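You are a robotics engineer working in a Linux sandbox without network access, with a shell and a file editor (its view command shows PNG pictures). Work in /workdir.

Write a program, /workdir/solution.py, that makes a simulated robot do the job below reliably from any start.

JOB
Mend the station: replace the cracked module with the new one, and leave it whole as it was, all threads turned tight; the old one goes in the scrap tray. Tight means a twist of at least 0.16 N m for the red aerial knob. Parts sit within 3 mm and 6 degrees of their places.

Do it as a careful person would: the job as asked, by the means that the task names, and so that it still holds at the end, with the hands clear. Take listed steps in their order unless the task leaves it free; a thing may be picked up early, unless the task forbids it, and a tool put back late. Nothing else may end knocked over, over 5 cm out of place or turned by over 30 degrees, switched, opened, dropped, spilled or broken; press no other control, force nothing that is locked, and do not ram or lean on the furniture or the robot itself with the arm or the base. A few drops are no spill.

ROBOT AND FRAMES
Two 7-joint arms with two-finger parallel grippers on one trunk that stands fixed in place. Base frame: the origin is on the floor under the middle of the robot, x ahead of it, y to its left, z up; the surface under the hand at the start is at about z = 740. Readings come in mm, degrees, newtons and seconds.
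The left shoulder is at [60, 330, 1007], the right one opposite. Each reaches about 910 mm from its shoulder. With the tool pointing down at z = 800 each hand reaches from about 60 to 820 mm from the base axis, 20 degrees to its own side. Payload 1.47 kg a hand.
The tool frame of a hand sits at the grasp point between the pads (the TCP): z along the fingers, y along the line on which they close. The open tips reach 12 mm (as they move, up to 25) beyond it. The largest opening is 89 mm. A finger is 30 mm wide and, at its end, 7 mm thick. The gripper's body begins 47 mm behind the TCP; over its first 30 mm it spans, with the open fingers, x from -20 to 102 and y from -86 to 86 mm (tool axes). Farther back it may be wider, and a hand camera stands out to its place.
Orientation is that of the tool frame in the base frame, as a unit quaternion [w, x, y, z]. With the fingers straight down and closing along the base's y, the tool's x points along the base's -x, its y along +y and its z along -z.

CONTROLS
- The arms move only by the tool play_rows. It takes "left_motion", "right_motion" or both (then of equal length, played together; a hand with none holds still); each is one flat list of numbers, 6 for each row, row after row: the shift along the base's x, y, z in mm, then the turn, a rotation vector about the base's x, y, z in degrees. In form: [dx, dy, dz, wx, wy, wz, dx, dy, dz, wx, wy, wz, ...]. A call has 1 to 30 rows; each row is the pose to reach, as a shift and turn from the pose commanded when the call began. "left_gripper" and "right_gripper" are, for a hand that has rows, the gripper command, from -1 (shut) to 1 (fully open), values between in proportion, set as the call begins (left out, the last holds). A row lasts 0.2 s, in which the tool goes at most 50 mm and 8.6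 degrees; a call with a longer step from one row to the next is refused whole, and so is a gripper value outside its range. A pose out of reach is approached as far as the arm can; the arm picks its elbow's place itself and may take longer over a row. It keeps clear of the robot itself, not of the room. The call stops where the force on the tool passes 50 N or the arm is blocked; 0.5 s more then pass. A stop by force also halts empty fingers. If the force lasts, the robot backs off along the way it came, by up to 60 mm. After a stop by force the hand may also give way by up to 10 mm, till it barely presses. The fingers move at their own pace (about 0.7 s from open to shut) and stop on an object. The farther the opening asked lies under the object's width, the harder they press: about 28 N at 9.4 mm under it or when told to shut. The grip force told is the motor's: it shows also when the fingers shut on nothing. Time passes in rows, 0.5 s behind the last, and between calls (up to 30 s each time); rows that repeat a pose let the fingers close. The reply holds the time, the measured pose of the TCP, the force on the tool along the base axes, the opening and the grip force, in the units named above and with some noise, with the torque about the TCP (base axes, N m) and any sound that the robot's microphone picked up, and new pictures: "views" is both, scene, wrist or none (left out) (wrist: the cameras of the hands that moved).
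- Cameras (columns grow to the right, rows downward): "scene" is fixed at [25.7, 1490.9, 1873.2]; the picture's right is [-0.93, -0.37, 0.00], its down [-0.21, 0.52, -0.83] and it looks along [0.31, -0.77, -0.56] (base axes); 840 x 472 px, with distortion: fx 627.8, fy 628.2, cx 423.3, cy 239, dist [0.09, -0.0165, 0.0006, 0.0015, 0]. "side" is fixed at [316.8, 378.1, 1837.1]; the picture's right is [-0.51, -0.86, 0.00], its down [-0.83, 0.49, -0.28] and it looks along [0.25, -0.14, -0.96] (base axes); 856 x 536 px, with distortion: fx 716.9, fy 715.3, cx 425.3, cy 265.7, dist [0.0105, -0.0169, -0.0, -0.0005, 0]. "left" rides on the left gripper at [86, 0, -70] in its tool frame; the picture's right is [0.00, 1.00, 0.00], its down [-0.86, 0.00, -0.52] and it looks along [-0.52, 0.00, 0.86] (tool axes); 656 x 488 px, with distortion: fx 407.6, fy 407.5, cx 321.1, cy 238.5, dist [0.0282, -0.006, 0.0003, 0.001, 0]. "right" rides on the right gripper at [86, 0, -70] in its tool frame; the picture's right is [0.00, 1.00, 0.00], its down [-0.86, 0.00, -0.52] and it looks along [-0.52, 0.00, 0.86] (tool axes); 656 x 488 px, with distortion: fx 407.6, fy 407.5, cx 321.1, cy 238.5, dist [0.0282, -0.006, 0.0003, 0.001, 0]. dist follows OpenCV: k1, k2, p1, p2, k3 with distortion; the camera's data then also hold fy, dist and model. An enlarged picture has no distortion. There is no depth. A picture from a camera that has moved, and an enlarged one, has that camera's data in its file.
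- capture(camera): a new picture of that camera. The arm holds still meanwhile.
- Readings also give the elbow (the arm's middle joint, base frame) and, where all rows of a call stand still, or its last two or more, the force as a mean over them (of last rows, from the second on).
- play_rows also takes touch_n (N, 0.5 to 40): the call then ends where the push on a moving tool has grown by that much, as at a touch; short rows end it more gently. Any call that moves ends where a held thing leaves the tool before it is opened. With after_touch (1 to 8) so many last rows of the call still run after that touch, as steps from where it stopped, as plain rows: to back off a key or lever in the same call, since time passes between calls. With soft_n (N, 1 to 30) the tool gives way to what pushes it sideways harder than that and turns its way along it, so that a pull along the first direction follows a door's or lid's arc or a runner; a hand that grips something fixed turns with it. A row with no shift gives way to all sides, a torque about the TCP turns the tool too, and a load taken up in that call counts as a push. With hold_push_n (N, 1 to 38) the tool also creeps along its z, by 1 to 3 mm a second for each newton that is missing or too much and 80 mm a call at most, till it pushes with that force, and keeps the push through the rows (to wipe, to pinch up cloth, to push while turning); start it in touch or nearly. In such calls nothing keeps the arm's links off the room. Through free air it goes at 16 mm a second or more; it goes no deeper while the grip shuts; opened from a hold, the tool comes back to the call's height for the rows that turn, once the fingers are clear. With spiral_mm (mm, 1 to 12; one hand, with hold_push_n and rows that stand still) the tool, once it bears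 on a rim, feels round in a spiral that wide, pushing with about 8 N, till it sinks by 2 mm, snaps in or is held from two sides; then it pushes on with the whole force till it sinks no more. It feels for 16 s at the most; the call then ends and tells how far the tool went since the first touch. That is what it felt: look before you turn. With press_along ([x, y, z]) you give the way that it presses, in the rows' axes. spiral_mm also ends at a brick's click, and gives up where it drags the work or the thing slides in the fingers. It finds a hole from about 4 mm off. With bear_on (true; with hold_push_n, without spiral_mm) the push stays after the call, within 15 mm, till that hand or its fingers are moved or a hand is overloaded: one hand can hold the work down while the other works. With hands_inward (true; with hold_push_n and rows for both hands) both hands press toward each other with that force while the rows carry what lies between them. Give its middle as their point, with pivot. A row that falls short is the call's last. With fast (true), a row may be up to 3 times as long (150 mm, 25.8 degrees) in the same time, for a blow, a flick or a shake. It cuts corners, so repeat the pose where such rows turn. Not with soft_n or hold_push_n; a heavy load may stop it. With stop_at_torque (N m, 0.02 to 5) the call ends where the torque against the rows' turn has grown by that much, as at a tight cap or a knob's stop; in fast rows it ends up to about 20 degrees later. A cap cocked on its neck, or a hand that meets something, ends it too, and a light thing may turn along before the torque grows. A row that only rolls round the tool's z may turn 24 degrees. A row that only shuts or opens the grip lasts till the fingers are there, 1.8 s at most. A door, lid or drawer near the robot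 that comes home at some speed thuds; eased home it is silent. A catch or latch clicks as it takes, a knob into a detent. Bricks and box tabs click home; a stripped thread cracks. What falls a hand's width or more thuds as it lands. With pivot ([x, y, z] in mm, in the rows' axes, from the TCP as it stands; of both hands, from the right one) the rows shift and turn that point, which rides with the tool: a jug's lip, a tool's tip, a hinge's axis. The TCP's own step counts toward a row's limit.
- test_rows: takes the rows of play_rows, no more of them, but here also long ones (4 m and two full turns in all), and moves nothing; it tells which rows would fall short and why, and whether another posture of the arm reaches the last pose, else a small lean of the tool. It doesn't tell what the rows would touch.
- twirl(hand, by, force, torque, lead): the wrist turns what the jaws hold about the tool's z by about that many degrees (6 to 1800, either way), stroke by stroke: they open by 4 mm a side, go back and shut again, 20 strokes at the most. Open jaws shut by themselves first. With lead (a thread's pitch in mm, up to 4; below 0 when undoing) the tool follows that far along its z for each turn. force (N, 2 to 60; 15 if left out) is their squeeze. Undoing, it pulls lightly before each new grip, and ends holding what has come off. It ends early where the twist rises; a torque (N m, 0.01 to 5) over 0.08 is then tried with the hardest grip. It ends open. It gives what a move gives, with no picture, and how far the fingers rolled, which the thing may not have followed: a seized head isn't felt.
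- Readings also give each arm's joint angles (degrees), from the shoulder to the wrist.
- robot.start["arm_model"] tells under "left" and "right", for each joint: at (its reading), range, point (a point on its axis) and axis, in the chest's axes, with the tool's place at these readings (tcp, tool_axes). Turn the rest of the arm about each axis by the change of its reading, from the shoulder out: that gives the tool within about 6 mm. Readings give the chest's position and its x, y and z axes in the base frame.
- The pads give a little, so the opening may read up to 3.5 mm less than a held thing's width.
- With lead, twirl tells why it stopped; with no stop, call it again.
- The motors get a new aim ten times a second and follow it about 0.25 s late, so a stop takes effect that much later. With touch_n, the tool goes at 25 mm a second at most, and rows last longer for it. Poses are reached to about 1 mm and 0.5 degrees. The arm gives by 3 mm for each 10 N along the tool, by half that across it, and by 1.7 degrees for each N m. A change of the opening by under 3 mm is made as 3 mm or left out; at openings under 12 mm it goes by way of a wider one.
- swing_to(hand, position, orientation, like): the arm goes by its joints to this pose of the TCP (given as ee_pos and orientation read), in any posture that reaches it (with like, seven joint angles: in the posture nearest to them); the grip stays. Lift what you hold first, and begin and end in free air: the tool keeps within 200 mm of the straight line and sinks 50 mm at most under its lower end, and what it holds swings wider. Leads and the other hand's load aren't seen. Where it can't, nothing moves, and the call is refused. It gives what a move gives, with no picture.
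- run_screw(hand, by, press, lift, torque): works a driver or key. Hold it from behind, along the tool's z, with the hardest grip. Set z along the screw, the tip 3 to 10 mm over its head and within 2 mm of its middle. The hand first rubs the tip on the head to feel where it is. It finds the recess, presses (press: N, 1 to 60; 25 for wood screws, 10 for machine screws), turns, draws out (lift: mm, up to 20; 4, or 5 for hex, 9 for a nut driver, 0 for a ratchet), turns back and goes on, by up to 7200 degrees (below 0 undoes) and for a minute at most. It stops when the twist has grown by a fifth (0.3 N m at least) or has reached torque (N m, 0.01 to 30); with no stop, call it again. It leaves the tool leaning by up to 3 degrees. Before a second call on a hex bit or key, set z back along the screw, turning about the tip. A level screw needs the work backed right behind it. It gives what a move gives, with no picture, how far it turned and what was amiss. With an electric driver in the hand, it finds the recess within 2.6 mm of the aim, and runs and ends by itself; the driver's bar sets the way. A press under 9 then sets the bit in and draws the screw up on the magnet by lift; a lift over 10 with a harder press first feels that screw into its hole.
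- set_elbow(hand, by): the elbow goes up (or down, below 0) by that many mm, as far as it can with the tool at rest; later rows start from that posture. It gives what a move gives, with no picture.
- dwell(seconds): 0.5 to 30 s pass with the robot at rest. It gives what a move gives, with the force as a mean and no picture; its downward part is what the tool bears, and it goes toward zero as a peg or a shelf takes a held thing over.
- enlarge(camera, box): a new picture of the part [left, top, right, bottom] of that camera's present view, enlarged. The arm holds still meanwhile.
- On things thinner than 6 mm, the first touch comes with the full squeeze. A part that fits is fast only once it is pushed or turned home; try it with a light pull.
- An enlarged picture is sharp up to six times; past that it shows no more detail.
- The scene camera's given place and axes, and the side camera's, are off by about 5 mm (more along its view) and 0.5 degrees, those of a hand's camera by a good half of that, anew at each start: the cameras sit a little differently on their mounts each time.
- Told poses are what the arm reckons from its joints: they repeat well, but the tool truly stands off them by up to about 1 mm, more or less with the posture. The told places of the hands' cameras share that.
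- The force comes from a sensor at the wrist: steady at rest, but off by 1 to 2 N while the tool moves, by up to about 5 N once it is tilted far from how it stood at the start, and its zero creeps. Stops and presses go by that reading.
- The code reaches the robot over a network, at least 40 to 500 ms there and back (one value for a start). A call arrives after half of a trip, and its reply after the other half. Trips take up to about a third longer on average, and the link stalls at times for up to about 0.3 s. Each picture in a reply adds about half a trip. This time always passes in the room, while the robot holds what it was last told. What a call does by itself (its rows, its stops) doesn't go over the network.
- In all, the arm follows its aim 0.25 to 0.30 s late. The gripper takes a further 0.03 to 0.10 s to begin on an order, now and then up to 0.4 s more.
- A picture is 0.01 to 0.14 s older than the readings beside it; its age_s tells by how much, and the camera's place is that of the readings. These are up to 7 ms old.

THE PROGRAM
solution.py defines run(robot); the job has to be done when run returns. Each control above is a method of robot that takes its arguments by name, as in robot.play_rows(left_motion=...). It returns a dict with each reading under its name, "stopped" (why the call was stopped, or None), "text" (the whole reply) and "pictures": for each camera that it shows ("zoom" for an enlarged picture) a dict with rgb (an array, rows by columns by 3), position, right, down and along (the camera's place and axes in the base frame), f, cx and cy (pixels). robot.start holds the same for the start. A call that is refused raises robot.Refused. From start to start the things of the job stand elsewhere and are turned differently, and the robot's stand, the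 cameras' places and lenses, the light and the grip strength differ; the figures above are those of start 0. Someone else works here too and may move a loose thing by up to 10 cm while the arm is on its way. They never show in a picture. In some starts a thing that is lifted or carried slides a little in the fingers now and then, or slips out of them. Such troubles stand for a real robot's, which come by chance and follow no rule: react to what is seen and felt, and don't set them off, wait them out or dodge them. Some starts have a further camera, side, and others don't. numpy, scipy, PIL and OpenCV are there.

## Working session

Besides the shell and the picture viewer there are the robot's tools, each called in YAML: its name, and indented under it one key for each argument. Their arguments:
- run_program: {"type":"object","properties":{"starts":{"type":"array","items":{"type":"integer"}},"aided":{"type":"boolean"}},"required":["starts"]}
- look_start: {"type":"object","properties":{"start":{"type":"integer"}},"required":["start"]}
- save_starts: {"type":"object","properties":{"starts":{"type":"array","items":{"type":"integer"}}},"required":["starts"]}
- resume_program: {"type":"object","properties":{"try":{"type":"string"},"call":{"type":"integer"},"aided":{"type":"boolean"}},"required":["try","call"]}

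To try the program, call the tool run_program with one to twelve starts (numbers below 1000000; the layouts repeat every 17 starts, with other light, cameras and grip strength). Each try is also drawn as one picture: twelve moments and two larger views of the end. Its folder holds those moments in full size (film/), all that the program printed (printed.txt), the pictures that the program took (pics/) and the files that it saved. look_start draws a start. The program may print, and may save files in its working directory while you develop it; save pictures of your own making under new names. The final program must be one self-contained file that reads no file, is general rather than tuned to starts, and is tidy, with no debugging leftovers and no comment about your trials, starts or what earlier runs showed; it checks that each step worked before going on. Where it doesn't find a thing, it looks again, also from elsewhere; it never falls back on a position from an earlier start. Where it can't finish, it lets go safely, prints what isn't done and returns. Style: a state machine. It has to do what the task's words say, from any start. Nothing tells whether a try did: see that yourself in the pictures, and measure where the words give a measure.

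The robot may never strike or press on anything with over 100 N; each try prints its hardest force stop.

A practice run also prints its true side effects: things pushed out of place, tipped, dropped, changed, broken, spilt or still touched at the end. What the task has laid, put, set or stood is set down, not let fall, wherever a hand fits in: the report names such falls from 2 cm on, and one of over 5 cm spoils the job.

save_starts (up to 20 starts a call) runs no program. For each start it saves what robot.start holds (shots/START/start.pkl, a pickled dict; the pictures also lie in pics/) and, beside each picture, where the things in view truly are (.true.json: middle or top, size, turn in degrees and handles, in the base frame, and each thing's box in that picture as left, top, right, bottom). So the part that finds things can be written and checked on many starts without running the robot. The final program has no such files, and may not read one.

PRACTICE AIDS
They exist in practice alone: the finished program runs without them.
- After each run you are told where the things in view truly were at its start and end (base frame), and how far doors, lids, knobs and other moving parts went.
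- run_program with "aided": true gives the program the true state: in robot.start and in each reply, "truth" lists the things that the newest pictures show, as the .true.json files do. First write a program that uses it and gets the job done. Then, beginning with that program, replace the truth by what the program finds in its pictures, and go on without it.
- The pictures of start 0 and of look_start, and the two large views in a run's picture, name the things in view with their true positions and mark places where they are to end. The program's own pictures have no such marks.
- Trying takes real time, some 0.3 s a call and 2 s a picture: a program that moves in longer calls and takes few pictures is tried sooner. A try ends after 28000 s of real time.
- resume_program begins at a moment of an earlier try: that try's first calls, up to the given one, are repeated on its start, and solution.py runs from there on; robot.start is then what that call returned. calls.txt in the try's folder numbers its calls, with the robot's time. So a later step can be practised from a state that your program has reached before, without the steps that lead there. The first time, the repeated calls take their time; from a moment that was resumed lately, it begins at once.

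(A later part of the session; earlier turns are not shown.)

run_program:
  starts: [4,5,6,7,8,17,18,19,20,21,22,24]
  aided: true

```text
start 4: the program ran to its end; ended at 845 s after 330 calls; force stops 0; side effects: none; picture: runs/029_start4/film.png
truly, at the start (base frame, mm): station stand middle [592.0, 94.0, 840.0], turned -68.0 degrees; engine module middle [592.0, 94.0, 795.0], turned -68.0 degrees; new module middle [527.0, -53.0, 768.0], turned 99.0 degrees; habitat ring middle [592.0, 94.0, 860.0], turned -68.0 degrees; crew module middle [592.0, 94.0, 889.0], turned -68.0 degrees; solar array middle [592.0, 94.0, 912.0], turned -68.0 degrees; red aerial knob middle [592.0, 94.0, 938.0], turned -68.0 degrees; cracked module middle [592.0, 94.0, 826.0], turned -68.0 degrees; scrap tray top [551.0, -171.0, 752.0], turned -90.0 degrees
truly, at the end (base frame, mm): station stand middle [593.0, 98.0, 840.0], turned -78.0 degrees; engine module middle [593.0, 98.0, 795.0], turned -78.0 degrees; new module middle [593.0, 98.0, 826.0], turned 105.0 degrees; habitat ring middle [593.0, 98.0, 859.0], turned -78.0 degrees; crew module middle [593.0, 98.0, 889.0], turned -77.0 degrees; solar array middle [593.0, 98.0, 912.0], turned -78.0 degrees; red aerial knob middle [593.0, 98.0, 938.0], turned -76.0 degrees; cracked module middle [555.0, -167.0, 772.0], turned -69.0 degrees; scrap tray top [552.0, -171.0, 752.0], turned -90.0 degrees
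The knob is turned to 0.27 N m
The station is mended
END robot time 845.2 real 1450.955670118332 calls 330

start 5: the program ran to its end; ended at 1387 s after 573 calls; force stops 0; side effects: none; picture: runs/029_start5/film.png
truly, at the start (base frame, mm): station stand middle [640.0, 268.0, 840.0], turned -46.0 degrees; engine module middle [640.0, 268.0, 795.0], turned -46.0 degrees; new module middle [504.0, 55.0, 768.0], turned 141.0 degrees; habitat ring middle [640.0, 268.0, 859.0], turned -46.0 degrees; crew module middle [640.0, 268.0, 889.0], turned -46.0 degrees; solar array middle [640.0, 268.0, 912.0], turned -46.0 degrees; red aerial knob middle [640.0, 268.0, 938.0], turned -46.0 degrees; cracked module middle [640.0, 268.0, 826.0], turned -46.0 degrees; scrap tray top [609.0, -111.0, 752.0], turned -92.0 degrees
truly, at the end (base frame, mm): station stand middle [641.0, 268.0, 840.0], turned -46.0 degrees; engine module middle [641.0, 268.0, 795.0], turned -45.0 degrees; new module middle [640.0, 268.0, 826.0], turned 142.0 degrees; habitat ring middle [641.0, 268.0, 859.0], turned -46.0 degrees; crew module middle [641.0, 268.0, 889.0], turned -58.0 degrees; solar array middle [409.0, 416.0, 750.0], turned 88.0 degrees; red aerial knob middle [410.0, 250.0, 756.0], turned -177.0 degrees; cracked module middle [609.0, -112.0, 772.0], turned -45.0 degrees; scrap tray top [609.0, -111.0, 752.0], turned -92.0 degrees
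Setback in fetch_for_rod: the solar array is not where it was
Setback in fetch_for_rod: the solar array is not where it was
Setback in fetch_for_rod: the solar array is not where it was
Setback in fetch_for_rod: the solar array is not where it was
Setback in fetch_for_rod: the solar array is not where it was
Setback in fetch_for_rod: the solar array is not where it was
Setback in fetch_for_rod: the solar array is not where it was
Setback in fetch_for_rod: the solar array is not where it was
Setback in fetch_for_rod: the solar array is not where it was
Setback in fetch_for_rod: the solar array is not where it was
Setback in fetch_for_rod: the solar array is not where it was
Setback in fetch_for_rod: the solar array is not where it was
Setback in fetch_for_rod: the solar array is not where it was
Setback in fetch_for_rod: the solar array is not where it was
Setback in fetch_for_rod: the solar array is not where it was
Not done: the solar array is not in its place; the aerial knob is not in its place; the knob is not turned tight
END robot time 1386.9 real 1881.9765288829803 calls 573

start 6: the program ran to its end; ended at 834 s after 341 calls; force stops 0; side effects: none; picture: runs/029_start6/film.png
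truly, at the start (base frame, mm): station stand middle [563.0, 133.0, 840.0], turned -47.0 degrees; engine module middle [563.0, 133.0, 795.0], turned -47.0 degrees; new module middle [608.0, -1.0, 768.0], turned 78.0 degrees; habitat ring middle [563.0, 133.0, 859.0], turned -47.0 degrees; crew module middle [563.0, 133.0, 889.0], turned -47.0 degrees; solar array middle [563.0, 133.0, 912.0], turned -47.0 degrees; red aerial knob middle [563.0, 133.0, 938.0], turned -47.0 degrees; cracked module middle [563.0, 133.0, 826.0], turned -47.0 degrees; scrap tray top [621.0, -181.0, 752.0], turned -88.0 degrees
truly, at the end (base frame, mm): station stand middle [563.0, 133.0, 840.0], turned -47.0 degrees; engine module middle [563.0, 133.0, 795.0], turned -47.0 degrees; new module middle [564.0, 133.0, 826.0], turned 77.0 degrees; habitat ring middle [563.0, 133.0, 859.0], turned -48.0 degrees; crew module middle [564.0, 133.0, 889.0], turned -48.0 degrees; solar array middle [563.0, 133.0, 912.0], turned -48.0 degrees; red aerial knob middle [563.0, 133.0, 938.0], turned 6.0 degrees; cracked module middle [623.0, -181.0, 772.0], turned -46.0 degrees; scrap tray top [621.0, -181.0, 752.0], turned -88.0 degrees
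The knob is turned to 0.27 N m
The station is mended
END robot time 833.6 real 1425.3373527526855 calls 341

start 7: the program ran to its end; ended at 802 s after 372 calls; force stops 0; side effects: none; picture: runs/029_start7/film.png
truly, at the start (base frame, mm): station stand middle [705.0, 106.0, 840.0], turned -106.0 degrees; engine module middle [705.0, 106.0, 795.0], turned -106.0 degrees; new module middle [606.0, -136.0, 768.0], turned -14.0 degrees; habitat ring middle [705.0, 106.0, 859.0], turned -106.0 degrees; crew module middle [705.0, 106.0, 889.0], turned -106.0 degrees; solar array middle [705.0, 106.0, 912.0], turned -106.0 degrees; red aerial knob middle [705.0, 106.0, 938.0], turned -106.0 degrees; cracked module middle [705.0, 106.0, 826.0], turned -106.0 degrees; scrap tray top [716.0, -242.0, 752.0], turned -87.0 degrees
truly, at the end (base frame, mm): station stand middle [705.0, 106.0, 840.0], turned -105.0 degrees; engine module middle [705.0, 106.0, 795.0], turned -105.0 degrees; new module middle [706.0, 106.0, 826.0], turned -14.0 degrees; habitat ring middle [706.0, 106.0, 859.0], turned -105.0 degrees; crew module middle [706.0, 106.0, 889.0], turned -105.0 degrees; solar array middle [706.0, 106.0, 912.0], turned -105.0 degrees; red aerial knob middle [635.0, 324.0, 764.0], turned 158.0 degrees; cracked module middle [717.0, -240.0, 772.0], turned -114.0 degrees; scrap tray top [716.0, -242.0, 752.0], turned -87.0 degrees
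Setback in fetch_to_move: no hand can get at the aerial knob
Setback in fetch_to_move: no hand can get at the aerial knob
Setback in fetch_to_move: no hand can get at the aerial knob
Setback in fetch_to_move: no hand can get at the aerial knob
Setback in fetch_to_move: no hand can get at the aerial knob
Setback in fetch_to_move: no hand can get at the aerial knob
Setback in fetch_to_move: no hand can get at the aerial knob
Setback in fetch_to_move: no hand can get at the aerial knob
Setback in fetch_to_move: no hand can get at the aerial knob
Setback in fetch_to_move: no hand can get at the aerial knob
Setback in fetch_to_move: no hand can get at the aerial knob
Setback in fetch_to_move: no hand can get at the aerial knob
Setback in fetch_to_move: no hand can get at the aerial knob
Setback in fetch_to_move: no hand can get at the aerial knob
Setback in fetch_to_move: no hand can get at the aerial knob
Not done: the aerial knob is not in its place; the knob is not turned tight
END robot time 802.2 real 1231.3098933696747 calls 372

start 8: the program ran to its end; ended at 804 s after 336 calls; force stops 0; side effects: none; picture: runs/029_start8/film.png
truly, at the start (base frame, mm): station stand middle [568.0, 275.0, 840.0], turned -36.0 degrees; engine module middle [568.0, 275.0, 795.0], turned -36.0 degrees; new module middle [550.0, 113.0, 768.0], turned 134.0 degrees; habitat ring middle [568.0, 275.0, 860.0], turned -36.0 degrees; crew module middle [568.0, 275.0, 889.0], turned -36.0 degrees; solar array middle [568.0, 275.0, 912.0], turned -36.0 degrees; red aerial knob middle [568.0, 275.0, 938.0], turned -36.0 degrees; cracked module middle [568.0, 275.0, 826.0], turned -36.0 degrees; scrap tray top [575.0, -46.0, 752.0], turned -88.0 degrees
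truly, at the end (base frame, mm): station stand middle [569.0, 276.0, 840.0], turned -37.0 degrees; engine module middle [569.0, 276.0, 795.0], turned -37.0 degrees; new module middle [569.0, 275.0, 826.0], turned 133.0 degrees; habitat ring middle [570.0, 276.0, 859.0], turned -37.0 degrees; crew module middle [570.0, 276.0, 889.0], turned -37.0 degrees; solar array middle [570.0, 275.0, 912.0], turned -37.0 degrees; red aerial knob middle [569.0, 276.0, 938.0], turned 7.0 degrees; cracked module middle [572.0, -51.0, 772.0], turned -35.0 degrees; scrap tray top [575.0, -46.0, 752.0], turned -88.0 degrees
The knob is turned to 0.27 N m
The station is mended
END robot time 804.2 real 1384.3919520378113 calls 336

start 17: the program ran to its end; ended at 737 s after 328 calls; force stops 0; side effects: none; picture: runs/029_start17/film.png
truly, at the start (base frame, mm): station stand middle [615.0, 271.0, 840.0], turned -93.0 degrees; engine module middle [615.0, 271.0, 795.0], turned -93.0 degrees; new module middle [461.0, 125.0, 768.0], turned -102.0 degrees; habitat ring middle [615.0, 271.0, 860.0], turned -93.0 degrees; crew module middle [615.0, 271.0, 889.0], turned -93.0 degrees; solar array middle [615.0, 271.0, 912.0], turned -93.0 degrees; red aerial knob middle [615.0, 271.0, 938.0], turned -93.0 degrees; cracked module middle [615.0, 271.0, 826.0], turned -93.0 degrees; scrap tray top [569.0, -29.0, 752.0], turned -90.0 degrees
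truly, at the end (base frame, mm): station stand middle [616.0, 272.0, 840.0], turned -93.0 degrees; engine module middle [616.0, 272.0, 795.0], turned -93.0 degrees; new module middle [616.0, 272.0, 826.0], turned -102.0 degrees; habitat ring middle [616.0, 272.0, 859.0], turned -93.0 degrees; crew module middle [616.0, 272.0, 889.0], turned -86.0 degrees; solar array middle [616.0, 272.0, 912.0], turned -93.0 degrees; red aerial knob middle [616.0, 272.0, 938.0], turned -148.0 degrees; cracked module middle [570.0, -29.0, 772.0], turned -92.0 degrees; scrap tray top [569.0, -28.0, 752.0], turned -90.0 degrees
The knob is turned to 0.27 N m
The station is mended
END robot time 736.6 real 1291.5774965286255 calls 328

start 18: the program ran to its end; ended at 769 s after 338 calls; force stops 0; side effects: none; picture: runs/029_start18/film.png
truly, at the start (base frame, mm): station stand middle [561.0, 235.0, 840.0], turned -134.0 degrees; engine module middle [561.0, 235.0, 795.0], turned -134.0 degrees; new module middle [567.0, -20.0, 768.0], turned 91.0 degrees; habitat ring middle [561.0, 235.0, 859.0], turned -134.0 degrees; crew module middle [561.0, 235.0, 889.0], turned -134.0 degrees; solar array middle [561.0, 235.0, 912.0], turned -134.0 degrees; red aerial knob middle [561.0, 235.0, 938.0], turned -134.0 degrees; cracked module middle [561.0, 235.0, 826.0], turned -134.0 degrees; scrap tray top [566.0, -143.0, 752.0], turned -91.0 degrees; scrap tray middle [566.0, -143.0, 761.0], turned -91.0 degrees
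truly, at the end (base frame, mm): station stand middle [563.0, 235.0, 840.0], turned -134.0 degrees; engine module middle [563.0, 235.0, 795.0], turned -134.0 degrees; new module middle [563.0, 235.0, 826.0], turned 88.0 degrees; habitat ring middle [563.0, 235.0, 859.0], turned -134.0 degrees; crew module middle [563.0, 235.0, 889.0], turned -124.0 degrees; solar array middle [563.0, 235.0, 912.0], turned -134.0 degrees; red aerial knob middle [563.0, 235.0, 938.0], turned -67.0 degrees; cracked module middle [570.0, -140.0, 772.0], turned -131.0 degrees; scrap tray top [567.0, -143.0, 752.0], turned -91.0 degrees
Setback in fetch_for_rod: the crew module is not where it was
The knob is turned to 0.27 N m
The station is mended
END robot time 769.2 real 1359.2363109588623 calls 338

start 19: the program ran to its end; ended at 741 s after 326 calls; force stops 0; side effects: none; picture: runs/029_start19/film.png
truly, at the start (base frame, mm): station stand middle [550.0, 320.0, 840.0], turned -67.0 degrees; engine module middle [550.0, 320.0, 795.0], turned -67.0 degrees; new module middle [379.0, 35.0, 760.0], turned -33.0 degrees; habitat ring middle [550.0, 320.0, 859.0], turned -67.0 degrees; crew module middle [550.0, 320.0, 889.0], turned -67.0 degrees; solar array middle [550.0, 320.0, 912.0], turned -67.0 degrees; red aerial knob middle [550.0, 320.0, 938.0], turned -67.0 degrees; cracked module middle [550.0, 320.0, 826.0], turned -67.0 degrees; scrap tray top [571.0, -11.0, 752.0], turned -88.0 degrees
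truly, at the end (base frame, mm): station stand middle [550.0, 320.0, 840.0], turned -67.0 degrees; engine module middle [550.0, 320.0, 795.0], turned -67.0 degrees; new module middle [550.0, 321.0, 826.0], turned -34.0 degrees; habitat ring middle [550.0, 321.0, 859.0], turned -67.0 degrees; crew module middle [550.0, 320.0, 889.0], turned -68.0 degrees; solar array middle [550.0, 321.0, 912.0], turned -67.0 degrees; red aerial knob middle [550.0, 320.0, 938.0], turned 25.0 degrees; cracked module middle [570.0, -10.0, 772.0], turned -67.0 degrees; scrap tray top [571.0, -11.0, 752.0], turned -88.0 degrees
The knob is turned to 0.27 N m
The station is mended
END robot time 740.4 real 1287.8031604290009 calls 326

start 20: the program ran to its end; ended at 740 s after 337 calls; force stops 0; side effects: none; picture: runs/029_start20/film.png
truly, at the start (base frame, mm): station stand middle [606.0, 121.0, 840.0], turned -67.0 degrees; engine module middle [606.0, 121.0, 795.0], turned -67.0 degrees; new module middle [477.0, -34.0, 765.0], turned 28.0 degrees; habitat ring middle [606.0, 121.0, 859.0], turned -67.0 degrees; crew module middle [606.0, 121.0, 889.0], turned -67.0 degrees; solar array middle [606.0, 121.0, 912.0], turned -67.0 degrees; red aerial knob middle [606.0, 121.0, 938.0], turned -67.0 degrees; cracked module middle [606.0, 121.0, 826.0], turned -67.0 degrees; scrap tray top [621.0, -122.0, 752.0], turned -87.0 degrees; scrap tray middle [621.0, -122.0, 761.0], turned -87.0 degrees
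truly, at the end (base frame, mm): station stand middle [607.0, 121.0, 840.0], turned -67.0 degrees; engine module middle [607.0, 121.0, 795.0], turned -68.0 degrees; new module middle [607.0, 121.0, 826.0], turned 27.0 degrees; habitat ring middle [608.0, 121.0, 859.0], turned -68.0 degrees; crew module middle [608.0, 121.0, 889.0], turned -68.0 degrees; solar array middle [608.0, 121.0, 912.0], turned -68.0 degrees; red aerial knob middle [607.0, 121.0, 938.0], turned -106.0 degrees; cracked module middle [625.0, -118.0, 772.0], turned -68.0 degrees; scrap tray top [622.0, -122.0, 752.0], turned -87.0 degrees
The knob is turned to 0.27 N m
The station is mended
END robot time 740.2 real 1233.4090039730072 calls 337

start 21: the program ran to its end; ended at 771 s after 331 calls; force stops 0; side effects: none; picture: runs/029_start21/film.png
truly, at the start (base frame, mm): station stand middle [592.0, 94.0, 840.0], turned -68.0 degrees; engine module middle [592.0, 94.0, 795.0], turned -68.0 degrees; new module middle [527.0, -53.0, 768.0], turned 99.0 degrees; habitat ring middle [592.0, 94.0, 860.0], turned -68.0 degrees; crew module middle [592.0, 94.0, 889.0], turned -68.0 degrees; solar array middle [592.0, 94.0, 912.0], turned -68.0 degrees; red aerial knob middle [592.0, 94.0, 938.0], turned -68.0 degrees; cracked module middle [592.0, 94.0, 826.0], turned -68.0 degrees; scrap tray top [551.0, -171.0, 752.0], turned -90.0 degrees; scrap tray middle [551.0, -171.0, 761.0], turned -90.0 degrees
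truly, at the end (base frame, mm): station stand middle [593.0, 94.0, 840.0], turned -69.0 degrees; engine module middle [593.0, 95.0, 795.0], turned -70.0 degrees; new module middle [593.0, 94.0, 826.0], turned 114.0 degrees; habitat ring middle [593.0, 94.0, 859.0], turned -69.0 degrees; crew module middle [593.0, 94.0, 889.0], turned -69.0 degrees; solar array middle [593.0, 94.0, 912.0], turned -69.0 degrees; red aerial knob middle [593.0, 94.0, 938.0], turned -65.0 degrees; cracked module middle [553.0, -172.0, 772.0], turned -68.0 degrees; scrap tray top [552.0, -171.0, 752.0], turned -90.0 degrees
The knob is turned to 0.27 N m
The station is mended
END robot time 771.4 real 1392.2882142066956 calls 331

start 22: the program ran to its end; ended at 839 s after 332 calls; force stops 0; side effects: none; picture: runs/029_start22/film.png
truly, at the start (base frame, mm): station stand middle [640.0, 268.0, 840.0], turned -46.0 degrees; engine module middle [640.0, 268.0, 795.0], turned -46.0 degrees; new module middle [504.0, 54.0, 768.0], turned 141.0 degrees; habitat ring middle [640.0, 268.0, 859.0], turned -46.0 degrees; crew module middle [640.0, 268.0, 889.0], turned -46.0 degrees; solar array middle [640.0, 268.0, 912.0], turned -46.0 degrees; red aerial knob middle [640.0, 268.0, 938.0], turned -46.0 degrees; cracked module middle [640.0, 268.0, 826.0], turned -46.0 degrees; scrap tray top [609.0, -111.0, 752.0], turned -92.0 degrees; scrap tray middle [609.0, -111.0, 761.0], turned -92.0 degrees
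truly, at the end (base frame, mm): station stand middle [641.0, 269.0, 840.0], turned -46.0 degrees; engine module middle [640.0, 269.0, 795.0], turned -46.0 degrees; new module middle [641.0, 269.0, 826.0], turned 140.0 degrees; habitat ring middle [641.0, 269.0, 859.0], turned -46.0 degrees; crew module middle [641.0, 268.0, 889.0], turned -47.0 degrees; solar array middle [641.0, 269.0, 912.0], turned -47.0 degrees; red aerial knob middle [641.0, 269.0, 938.0], turned 11.0 degrees; cracked module middle [609.0, -112.0, 772.0], turned -46.0 degrees; scrap tray top [609.0, -111.0, 752.0], turned -92.0 degrees
The knob is turned to 0.27 N m
The station is mended
END robot time 838.8 real 1398.5779209136963 calls 332

start 24: the program ran to its end; ended at 485 s after 225 calls; force stops 0; side effects: none; picture: runs/029_start24/film.png
truly, at the start (base frame, mm): station stand middle [705.0, 106.0, 840.0], turned -106.0 degrees; engine module middle [705.0, 106.0, 795.0], turned -106.0 degrees; new module middle [606.0, -136.0, 768.0], turned -14.0 degrees; habitat ring middle [705.0, 106.0, 859.0], turned -106.0 degrees; crew module middle [705.0, 106.0, 889.0], turned -106.0 degrees; solar array middle [705.0, 106.0, 912.0], turned -106.0 degrees; red aerial knob middle [705.0, 106.0, 938.0], turned -106.0 degrees; cracked module middle [705.0, 106.0, 826.0], turned -106.0 degrees; scrap tray top [716.0, -242.0, 752.0], turned -87.0 degrees
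truly, at the end (base frame, mm): station stand middle [705.0, 106.0, 840.0], turned -106.0 degrees; engine module middle [705.0, 106.0, 795.0], turned -106.0 degrees; new module middle [606.0, -136.0, 768.0], turned -14.0 degrees; habitat ring middle [471.0, 39.0, 754.0], turned -105.0 degrees; crew module middle [442.0, -116.0, 753.0], turned -112.0 degrees; solar array middle [486.0, 264.0, 750.0], turned -105.0 degrees; red aerial knob middle [636.0, 324.0, 764.0], turned 161.0 degrees; cracked module middle [444.0, -177.0, 760.0], turned -144.0 degrees; scrap tray top [716.0, -242.0, 752.0], turned -87.0 degrees
Setback in park: the left arm falls short of its aim
Setback in park: the left arm falls short of its aim
Setback in park: the left arm falls short of its aim
Setback in park: the left arm falls short of its aim
Setback in park: the left arm falls short of its aim
Setback in park: the left arm falls short of its aim
Setback in park: the left arm falls short of its aim
Setback in park: the left arm falls short of its aim
Setback in park: the left arm falls short of its aim
Setback in park: the left arm falls short of its aim
Setback in park: the left arm falls short of its aim
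Setback in park: the left arm falls short of its aim
Setback in park: the left arm falls short of its aim
Setback in park: the left arm falls short of its aim
Setback in park: the left arm falls short of its aim
Not done: the new module is not in its place; the habitat ring is not in its place; the crew module is not in its place; the solar array is not in its place; the aerial knob is not in its place; the cracked module is not in the tray; the knob is not turned tight
END robot time 485.2 real 873.1799478530884 calls 207
```

```bash
cd /workdir; L(){ sed 's/  */ /g' runs/$1/log.txt; }; echo 5; L 029_start5 | grep -B10 -m1 'Setback' | cut -c1-150; echo 18; L 029_start18 | grep -B11 -m1 'Setback' | cut -c1-150; echo 24; L 029_start24 | grep -B7 -A5 -m1 'Setback' | cut -c1-260; echo 7; L 029_start7 | grep -A6 -m1 '== find_part aerial' | grep fit| cut -c1-150; L 029_start7 | grep 'fit.*aerial' | head -3 | cut -c1-150; echo 4;  L 029_start4 | grep -E '^== (unscrew|tighten|turn_h|start_t)|view.*stati' | cut -c1-80; L 029_start4 | grep -A5 '== tighten' | cut -c1-150
```

```text
5
 view 37 (call 230) 
 fit v37 solar1 q0.77 p0.6 @409.6 415.3 740.5 y88.4 l0.6 mv -0.5 0.4 0.5 r 0.2 0.5 0.0 | T 0.7 -0.8 0.5 y0.4 l0
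 fit v37 solar1 q0.77 p0.6 @409.6 415.4 740.7 y88.3 l0.7 mv -0.5 0.5 0.7 r 0.2 0.7 0.0 | T 0.7 -0.7 0.7 y0.3 l0
 fit v37 solar1 q0.77 p0.6 @409.6 415.4 740.7 y88.4 l0.7 mv 0.0 0.0 0.0 r -0.0 -0.0 0.0 | T 0.7 -0.7 0.7 y0.4 l0
 #231 l1 @409.6 414.7 802.9 e -0.3 -0.6 0.2 h-107 J[-14, -2, 1, 150, 0, 32, 60] s360 w49.9 P -0.4 0.1 0.3 T0.01 
 #232 l8 touch3 @410.3 415.3 767.9 e 0.4 0.0 0.2 h-107 J[-14, 4, 1, 151, 0, 25, 60] s362 w49.9 P -0.1 0.3 -0.1 T0.0 
 view 38 (call 233) 
 fit v38 solar1 q0.77 p0.2 @409.7 415.3 740.9 y88.4 l0.6 mv 0.1 -0.1 0.9 r -0.1 0.6 0.1 | T 0.8 -0.7 0.9 y0.4 l0
 fit v38 solar1 q0.78 p0.2 @409.8 415.3 741.0 y88.4 l0.6 mv 0.2 -0.0 0.3 r -0.4 -0.1 0.1 | T 0.8 -0.6 1.0 y0.4 l0
 fit v38 solar1 q0.78 p0.2 @409.8 415.3 741.0 y88.4 l0.6 mv 0.0 0.0 0.0 r -0.0 -0.0 0.0 | T 0.9 -0.6 1.0 y0.4 l0
Setback in fetch_for_rod: the solar array is not where it was
18
 fit v33 crew1 q0.87 p1.0 @515.9 474.8 748.3 y-0.0 l0.2 mv 1.0 0.0 0.3 r -0.0 0.1 -0.0 | T 0.9 -0.2 0.3 y125.0 l0
 fit v33 crew1 q0.88 p1.0 @515.9 474.8 748.4 y-0.0 l0.2 mv 0.9 0.1 0.4 r -0.0 0.2 -0.0 | T 0.9 -0.2 0.4 y125.0 l0
 #211 l1 @516.2 475.1 817.4 e 0.2 0.3 0.5 h-80 J[-26, 14, 8, 125, -3, 39, 84] s242 w56.2 P -0.2 0.1 -0.1 T-0.01 
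 #212 l9 touch3 @516.5 474.9 775.8 e 0.5 0.1 -0.1 h-80 J[-25, 20, 7, 126, -4, 33, 85] s246 w56.2 P -0.2 -0.4 0.6 T0.0 
 view 34 (call 213) crew modul [602, 459, 761, -122, 0]
 fit v34 crew1 q0.31 p0.0 @517.3 475.0 746.2 y0.0 l2.0 mv 1.4 0.2 -1.8 r 0.6 1.9 0.0 | T -84.3 15.9 -1.8 y122.0 l0
 fit v34 crew1 q0.34 p0.0 @518.1 486.3 754.4 y0.1 l12.7 mv 2.2 11.5 5.9 r 12.7 0.7 -0.1 | T -83.7 24.5 6.0 y122.1 l0
 fit v34 crew1 q0.81 p0.0 @602.2 459.7 749.4 y-0.0 l1.1 mv 8.2 -7.0 1.4 r -1.1 0.4 0.0 | T 0.3 0.9 1.4 y122.0 l0
 fit v34 crew1 q0.82 p0.0 @603.1 459.3 748.4 y-0.0 l0.3 mv 9.1 -7.4 3.4 r -0.2 0.3 -0.0 | T 1.2 0.3 0.4 y122.0 l0
 fit v34 crew1 q0.44 p0.6 @597.5 449.3 760.3 y134.0 l85.6 mv 0.3 0.6 -2.7 r 6.6 7.5 -9.4 | T -0.1 2.5 0.3 y-104.0 l0
 fit v34 crew1 q0.37 p0.4 @588.7 464.1 763.6 y179.9 l91.2 mv -0.3 0.4 0.6 r -0.0 1.2 -1.4 | T -0.3 4.8 2.3 y-58.1 l0
Setback in fetch_for_rod: the crew module is not where it was
24
 swing refused
 #166 swing l @[ 483 -128 1054] m131.6 J[77, 27, -25, 75, -23, 75, -92] w44.5 
 #167 swing l @[ 457 -157 1054] m1.2 J[79, 28, -23, 74, -24, 75, -92] w44.5 
 swing refused
 #167 swing l @[ 457 -157 1054] m87.8 J[79, 28, -23, 74, -24, 75, -92] w44.5 
 #168 l2 @440.3 -176.7 1055.0 e 37.0 40.1 0.0 h21 J[80, 29, -22, 72, -24, 76, -92] s62 w44.5 P 1.3 -0.2 -0.5 T0.12 ['w 1 (row 1: the arm would meet the other arm; short by 12.0 mm and 1.0 degrees)']
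 #169 l3 @438.4 -178.8 1054.8 e 35.1 38.0 -0.2 h21 J[80, 29, -22, 72, -24, 76, -92] s62 w44.5 P 0.4 -0.5 -0.4 T0.1 ['w 1 (row 1: the arm would meet the other arm; short by 18.0 mm and 2.0 degrees)']
Setback in park: the left arm falls short of its aim
== recover cracked module t=418 call 169
== park cracked module t=418 call 169
 swing refused
 #169 swing l @[ 438 -178 1054] m52.1 J[80, 29, -22, 72, -24, 76, -92] w44.5 
 #170 l2 @438.5 -178.8 1054.7 e 35.0 38.6 -0.3 h21 J[80, 29, -22, 72, -24, 76, -92] s62 w44.5 P 0.5 -0.5 -0.6 T0.11 ['w 1 (row 1: the arm would meet the other arm; short by 26.0 mm and 0.0 degrees)']
7
 fit v47 aerial1 q0.88 p1.0 @631.0 331.5 776.0 y73.5 l154.8 mv -8.1 -3.2 11.6 r 27.4 -26.6 15.6 | T -0.0 1.7 -2.9 y-84.5 l0
 fit v11 aerial1 q0.70 p1.0 @635.1 325.2 799.1 y-51.6 l3.1 mv 0.6 0.3 4.4 r -0.1 3.0 -0.0 | T 1.6 0.4 -1.4 y150.4 l0
 fit v45 aerial1 q0.66 p1.0 @635.8 326.6 749.8 y-51.7 l0.7 mv 0.5 1.8 1.8 r -0.7 -0.0 0.0 | T 0.8 2.8 2.3 y150.3 l0
 fit v45 aerial1 q0.69 p1.0 @636.0 327.0 750.6 y-51.7 l1.5 mv 0.7 2.1 2.6 r -1.5 0.3 -0.0 | T 1.0 3.4 3.1 y150.3 l0
4
== unscrew aerial knob t=87 call 30
== start_thread aerial knob t=644 call 266
== turn_home aerial knob t=658 call 274
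== tighten aerial knob t=742 call 295
 view 44 (call 303) stati stand [593, 98, 840, -78, 0]; engin modul [593, 98, 79
== tighten aerial knob t=742 call 295
 #296 l4 @592.0 96.3 949.0 e 0.1 0.7 -0.7 h-100 J[27, 22, -4, 90, 1, 67, 102] s109 w39.4 P -0.1 0.2 0.0 T0.01 
 #297 l2 @592.4 95.3 949.5 e 0.5 -0.3 -0.2 h-100 J[27, 22, -4, 90, 1, 67, 102] s109 w27.3 P 2.9 -1.1 0.2 T0.03 
 #298 l30 stop_0.27 @591.5 95.8 949.4 e -0.4 0.2 4.1 h-122 J[24, 22, -1, 91, 0, 66, 81] s111 w27.3 P 1.2 -0.2 0.4 T-0.17 stopped in row 12 (left hand)
The knob is turned to 0.27 N m
 #299 l2 @591.5 95.8 949.4 e 0.0 0.0 0.0 h-122 J[24, 22, -1, 91, 0, 66, 81] s110 w43.3 P 0.0 0.1 0.2 T0.0 
```

```bash
cd /workdir && ls && wc -l src/*.py && cat src/a_head.py src/b_shapes.py src/c_parts.py
```

```text
__pycache__
build.sh
dev_fk.py
dev_floor.py
dev_geom.py
dev_truth.py
geom.pkl
geom0.py
geom1.py
geom2.py
mont.py
pics
qstat.py
runs
shots
solution.py
src
start0
summ.py
v
x_common.py
xlib.py
  102 src/a_head.py
  102 src/b_shapes.py
   69 src/c_parts.py
  122 src/d_vision.py
  214 src/e_fitting.py
  247 src/f_hand.py
  158 src/g_plan.py
  671 src/h_job.py
   78 src/z_dev.py
 1763 total
"""Mend the model space station: swap the cracked module for the new one.

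The parts are threaded on the rod of a stand and clamped by the red aerial knob.  The left hand
unscrews the knob, lifts the parts off and parks them, scraps the cracked module, threads the new
one and the parked parts back on, and screws the knob tight.  The right hand helps where the left
one cannot reach.  Things are found by fitting their outlines to the pictures of the hand cameras.
All lengths are in mm, angles in degrees, forces in N.
"""
from collections import namedtuple
from dataclasses import dataclass, replace

import cv2
import numpy as np
from scipy.optimize import least_squares
from scipy.spatial.transform import Rotation

UP = np.array([0.0, 0.0, 1.0])
TABLE_Z, BOARD_Z = 740.0, 748.0


# ----------------------------------------------------------------------------- geometry

def turn(vector):
    """The rotation matrix of a rotation vector."""
    return Rotation.from_rotvec(np.asarray(vector, float), degrees=True).as_matrix()


def turn_vector(matrix):
    return Rotation.from_matrix(matrix).as_rotvec(degrees=True)


def about_z(angle):
    return turn(angle * UP)


def unit(v):
    return v / np.maximum(np.linalg.norm(v, axis=-1, keepdims=True), 1e-9)


def wrap(angle, period=360.0):
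    return (angle + period / 2) % period - period / 2


def bearing(v):
    return float(np.degrees(np.arctan2(v[1], v[0])))


def apart(a, b):
    """The distance of two points as seen from above."""
    return float(np.hypot(a[0] - b[0], a[1] - b[1]))


def leaning_to(axis):
    """The shortest rotation that takes the vertical to this axis."""
    side = np.cross(UP, axis)
    return turn(unit(side) * np.degrees(np.arctan2(np.linalg.norm(side), axis[2])))


class Pose:
    """A frame: its origin p, and its axes as the columns of R."""

    def __init__(self, p, R=None):
        self.p = np.array(p, float)
        self.R = np.eye(3) if R is None else np.array(R, float)

    def __matmul__(self, other):
        return Pose(self.outer(other.p), self.R @ other.R)

    def inverse(self):
        return Pose(-self.R.T @ self.p, self.R.T)

    def outer(self, points):
        return np.asarray(points) @ self.R.T + self.p

    def inner(self, points):
        return (np.asarray(points) - self.p) @ self.R

    def shifted(self, shift):
        return Pose(self.p + shift, self.R)

    def raised(self, height):
        return self.shifted(height * UP)

    def at_height(self, z):
        return self.raised(z - self.p[2])

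    def turned(self, angle):
        return Pose(self.p, about_z(angle) @ self.R)

    @property
    def yaw(self):
        return bearing(self.R[:, 0])

    @property
    def lean(self):
        return float(np.degrees(np.arccos(np.clip(self.R[2, 2], -1, 1))))


ORIGIN = Pose([0, 0, 0])



# ----------------------------------------------------------------------------- shapes
# A shape gives the edges that an eye would see on it (points and tangents, in its own frame),
# and tells which points lie inside it, so that hidden edges can be left out.

def line_points(a, b, spacing):
    a, b = np.asarray(a, float), np.asarray(b, float)
    n = max(2, int(np.linalg.norm(b - a) / spacing))
    return a + np.outer((np.arange(n) + 0.5) / n, b - a), np.tile(unit(b - a), (n, 1))


def circle_directions(radius, spacing):
    angles = np.linspace(0, 2 * np.pi, max(12, int(2 * np.pi * radius / spacing)), endpoint=False)
    radial = np.stack([np.cos(angles), np.sin(angles), 0 * angles], 1)
    return radial, np.cross(UP, radial)


class Turned:
    """A solid of revolution: (radius, z) from foot to top.  A smooth one shows its outline only."""

    def __init__(self, profile, lines=(), bore=None, smooth=False, spacing=2.5, frame=ORIGIN):
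        self.profile = np.array(profile, float)
        self.smooth, self.spacing, self.frame = smooth, spacing, frame
        steps = np.diff(self.profile, axis=0)
        normals = [(0, -1), *unit(np.stack([steps[:, 1], -steps[:, 0]], 1)), (0, 1)]
        self.circles = [(r, z, normals[i:i + 2]) for i, (r, z) in enumerate(self.profile)]
        self.circles += [(self.radius_at(z), z, [(1, 0)]) for z in lines]
        if bore:
            self.circles += [(bore, self.profile[0, 1], [(0, -1)]), (bore, self.profile[-1, 1], [(0, 1)])]

    def radius_at(self, z):
        return np.interp(z, self.profile[:, 1], self.profile[:, 0], left=0, right=0)

    def edges(self, eye):
        eye, found = self.frame.inner(eye), []
        for r, z, normals in self.circles:
            radial, tangents = circle_directions(r, self.spacing)
            points = r * radial + z * UP
            sight = unit(eye - points)
            facing = np.array([np.sum((nr * radial + nz * UP) * sight, 1) for nr, nz in normals])
            seen = (facing.max(0) > 0.1) & ((facing.min(0) < 0) | (not self.smooth))
            found.append((points[seen], tangents[seen]))
        for (r0, z0), (r1, z1) in zip(self.profile, self.profile[1:]):
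            cosine = (r0 + (r1 - r0) / (z1 - z0) * (eye[2] - z0)) / max(np.hypot(eye[0], eye[1]), 1e-6)
            if abs(cosine) < 1 and z1 - z0 > 3.5:
                for angle in np.arctan2(eye[1], eye[0]) + np.array([-1, 1]) * np.arccos(cosine):
                    radial = np.array([np.cos(angle), np.sin(angle), 0])
                    found.append(line_points(r0 * radial + z0 * UP, r1 * radial + z1 * UP, self.spacing))
        return [(self.frame.outer(p), t @ self.frame.R.T) for p, t in found]

    def holds(self, points):
        p = self.frame.inner(points)
        return np.hypot(p[..., 0], p[..., 1]) < self.radius_at(p[..., 2]) - 0.3


class Torus:
    """A ring round the z axis, with painted lines at given angles above its outer equator."""

    def __init__(self, radius, tube, z, lines=(), spacing=5.0):
        self.radius, self.tube, self.z, self.lines, self.spacing = radius, tube, z, lines, spacing

    def edges(self, eye):
        radial, tangents = circle_directions(self.radius, self.spacing)
        middles = self.radius * radial + self.z * UP
        out, up = np.sum((eye - middles) * radial, 1), eye[2] - self.z
        toward = np.arctan2(up, out)
        spread = np.arccos(np.clip(self.tube / np.hypot(out, up), -1, 1))
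        found = []
        for angles in [toward + spread, toward - spread, *(np.radians(a) + 0 * toward for a in self.lines)]:
            normals = np.cos(angles)[:, None] * radial + np.sin(angles)[:, None] * UP
            points = middles + self.tube * normals
            seen = np.sum(normals * unit(eye - points), 1) > (-1 if len(found) < 2 else 0.25)
            found.append((points[seen], unit(np.roll(points, -1, 0) - np.roll(points, 1, 0))[seen]))
        return found

    def holds(self, p):
        return np.hypot(np.hypot(p[..., 0], p[..., 1]) - self.radius, p[..., 2] - self.z) < self.tube - 0.3


class Slab:
    """A box that hangs under its top face; of its edges, those of the face in view are used."""

    def __init__(self, middle, length, width, depth, corner=0.0, spacing=4.0):
        self.frame, self.half, self.depth = Pose(middle), np.array([length, width]) / 2, depth
        self.corner, self.spacing = corner, spacing

    def edges(self, eye):
        z = 0 if self.frame.inner(eye)[2] > 0 else -self.depth
        corners = self.frame.outer([[*(self.half * s), z] for s in ([1, 1], [-1, 1], [-1, -1], [1, -1])])
        return [line_points(a + self.corner * unit(b - a), b - self.corner * unit(b - a), self.spacing)
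                for a, b in zip(corners, np.roll(corners, 1, 0))]

    def holds(self, points):
        p = self.frame.inner(points)
        return np.all(np.abs(p[..., :2]) < self.half - 0.3, -1) & (p[..., 2] < -0.3) & (p[..., 2] > -self.depth)


def chamfered(radius, height, chamfer, **more):
    return Turned([(radius - chamfer, 0), (radius, chamfer), (radius, height - chamfer), (radius - chamfer, height)],
                  **more)



# ----------------------------------------------------------------------------- the things of the job
# Each has its own frame: the origin in the middle of its foot, z up.

@dataclass(eq=False)
class Part:
    name: str
    shapes: list
    core: np.ndarray        # points inside it, where a picture must show its paint
    hue: float              # of that paint; None for white and grey
    height: float
    cover: list             # circles that cover it as seen from above: x, y, radius
    period: float = 0       # the turn after which it looks the same again; 0 for a round part
    seat: float = 0         # the height of its foot over the foot of the stand
    width: float = 0        # where it is gripped
    hold: float = 0         # the height at which the pads take it
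    jaws: tuple = tuple(range(0, 360, 10))    # the headings at which the fingers fit
    pitch: float = 0        # the lean of the hand that keeps its palm off the rod
    limbs: tuple = ()       # further shapes, which show how it is turned


def loop(radius, z, count=8):
    return np.array([about_z(angle) @ [radius, 0, z] for angle in np.arange(count) * 360 / count])


def spoke(angle):
    return Turned([(3.5, 10), (3.5, 70)], smooth=True, frame=Pose([0, 0, 9], about_z(angle) @ turn([0, 90, 0])))


def wing(side):
    """The boom, the panel and the cells within its frame."""
    return [Slab([side * 22, 0, 7], 16, 6, 6, spacing=2.0), Slab([side * 66.5, 0, 5.5], 75, 40, 3),
            Slab([side * 66.5, 0, 5.5], 73, 37.4, 0)]


def module(name, hue):
    shape = chamfered(23, 40, 3, lines=(7.65, 10.3, 29.5, 32.1), bore=BORE)
    return Part(name, [shape], loop(13, 22), hue, 40, [(0, 0, 23)], seat=58, width=46, hold=26, pitch=35)


BORE, ROD_TIP, THREAD_END, PITCH = 5.9, 185.0, 183.7, 1.5
RED, ORANGE, YELLOW, WOOD, BLUE = -7, -33, -70, -76, 107

STAND = Part("stand", [Turned([(60, 0), (60, 12), (59, 13)], spacing=5), Turned([(12, 14), (9, 36)]),
                       Turned([(3.8, 36), (3.8, 182.5), (2.9, ROD_TIP)])],
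             loop(45, 7), None, 13, [(0, 0, 60)])
ENGINE = Part("engine", [chamfered(20, 22, 3, bore=BORE)], loop(10, 11), None, 22, [(0, 0, 20)], seat=36)
CRACKED, NEW = module("cracked module", YELLOW), module("new module", None)
RING = Part("habitat ring", [chamfered(16, 30, 3, bore=BORE), Torus(72, 9, 9, (18, 54))], loop(70, 9, 16), None, 30,
            [(0, 0, 81)], period=90, seat=98, width=32, hold=27, jaws=(45, 135, 225, 315), pitch=30,
            limbs=tuple(spoke(angle) for angle in range(0, 360, 90)))
CREW = Part("crew module", [chamfered(18, 26, 3, lines=(11, 15), bore=BORE)], loop(11, 19), ORANGE, 26, [(0, 0, 18)],
            seat=128, width=36, hold=15.5)
ARRAY = Part("solar array", [chamfered(15, 20, 3, bore=BORE)],
             np.array([[x, y, 5] for x in (-90, -71, -43, 43, 71, 90) for y in (-5, 5)]), BLUE, 20,
             [(x, 0, 26) for x in (-86, -55, -20, 20, 55, 86)],
             period=180, seat=154, width=30, hold=15, jaws=(15, 165, 195, 345), limbs=(*wing(-1), *wing(1)))
KNOB = Part("aerial knob", [Turned([(13.8, 0), (13.8, 14)], spacing=1.5), Turned([(2, 21), (1.5, 32)], spacing=1.0),
                            Turned([(13.8, 14), (7.5, 20), (2, 22)], smooth=True, spacing=1.5)],
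            loop(7, 9), RED, 33, [(0, 0, 14)], seat=174, width=28, hold=15)
TRAY = Part("scrap tray", [Slab([0, 0, 26], 120, 100, 22, corner=10), Slab([0, 0, 1], 116, 96, 0, corner=10)],
            np.array([[x, y, 13] for x in (-45, 0, 45) for y in (-35, 0, 35)]), RED, 26,
            [(x, y, 36) for x in (-32, 0, 32) for y in (-22, 22)], period=180)
TRAY_FLOOR, STAND_BASE = 4.0, 13.0
BOARD_HALF = np.array([160.0, 400.0])

BROKEN = [STAND, ENGINE, CRACKED, RING, CREW, ARRAY, KNOB]
MENDED = [STAND, ENGINE, NEW, RING, CREW, ARRAY, KNOB]
```

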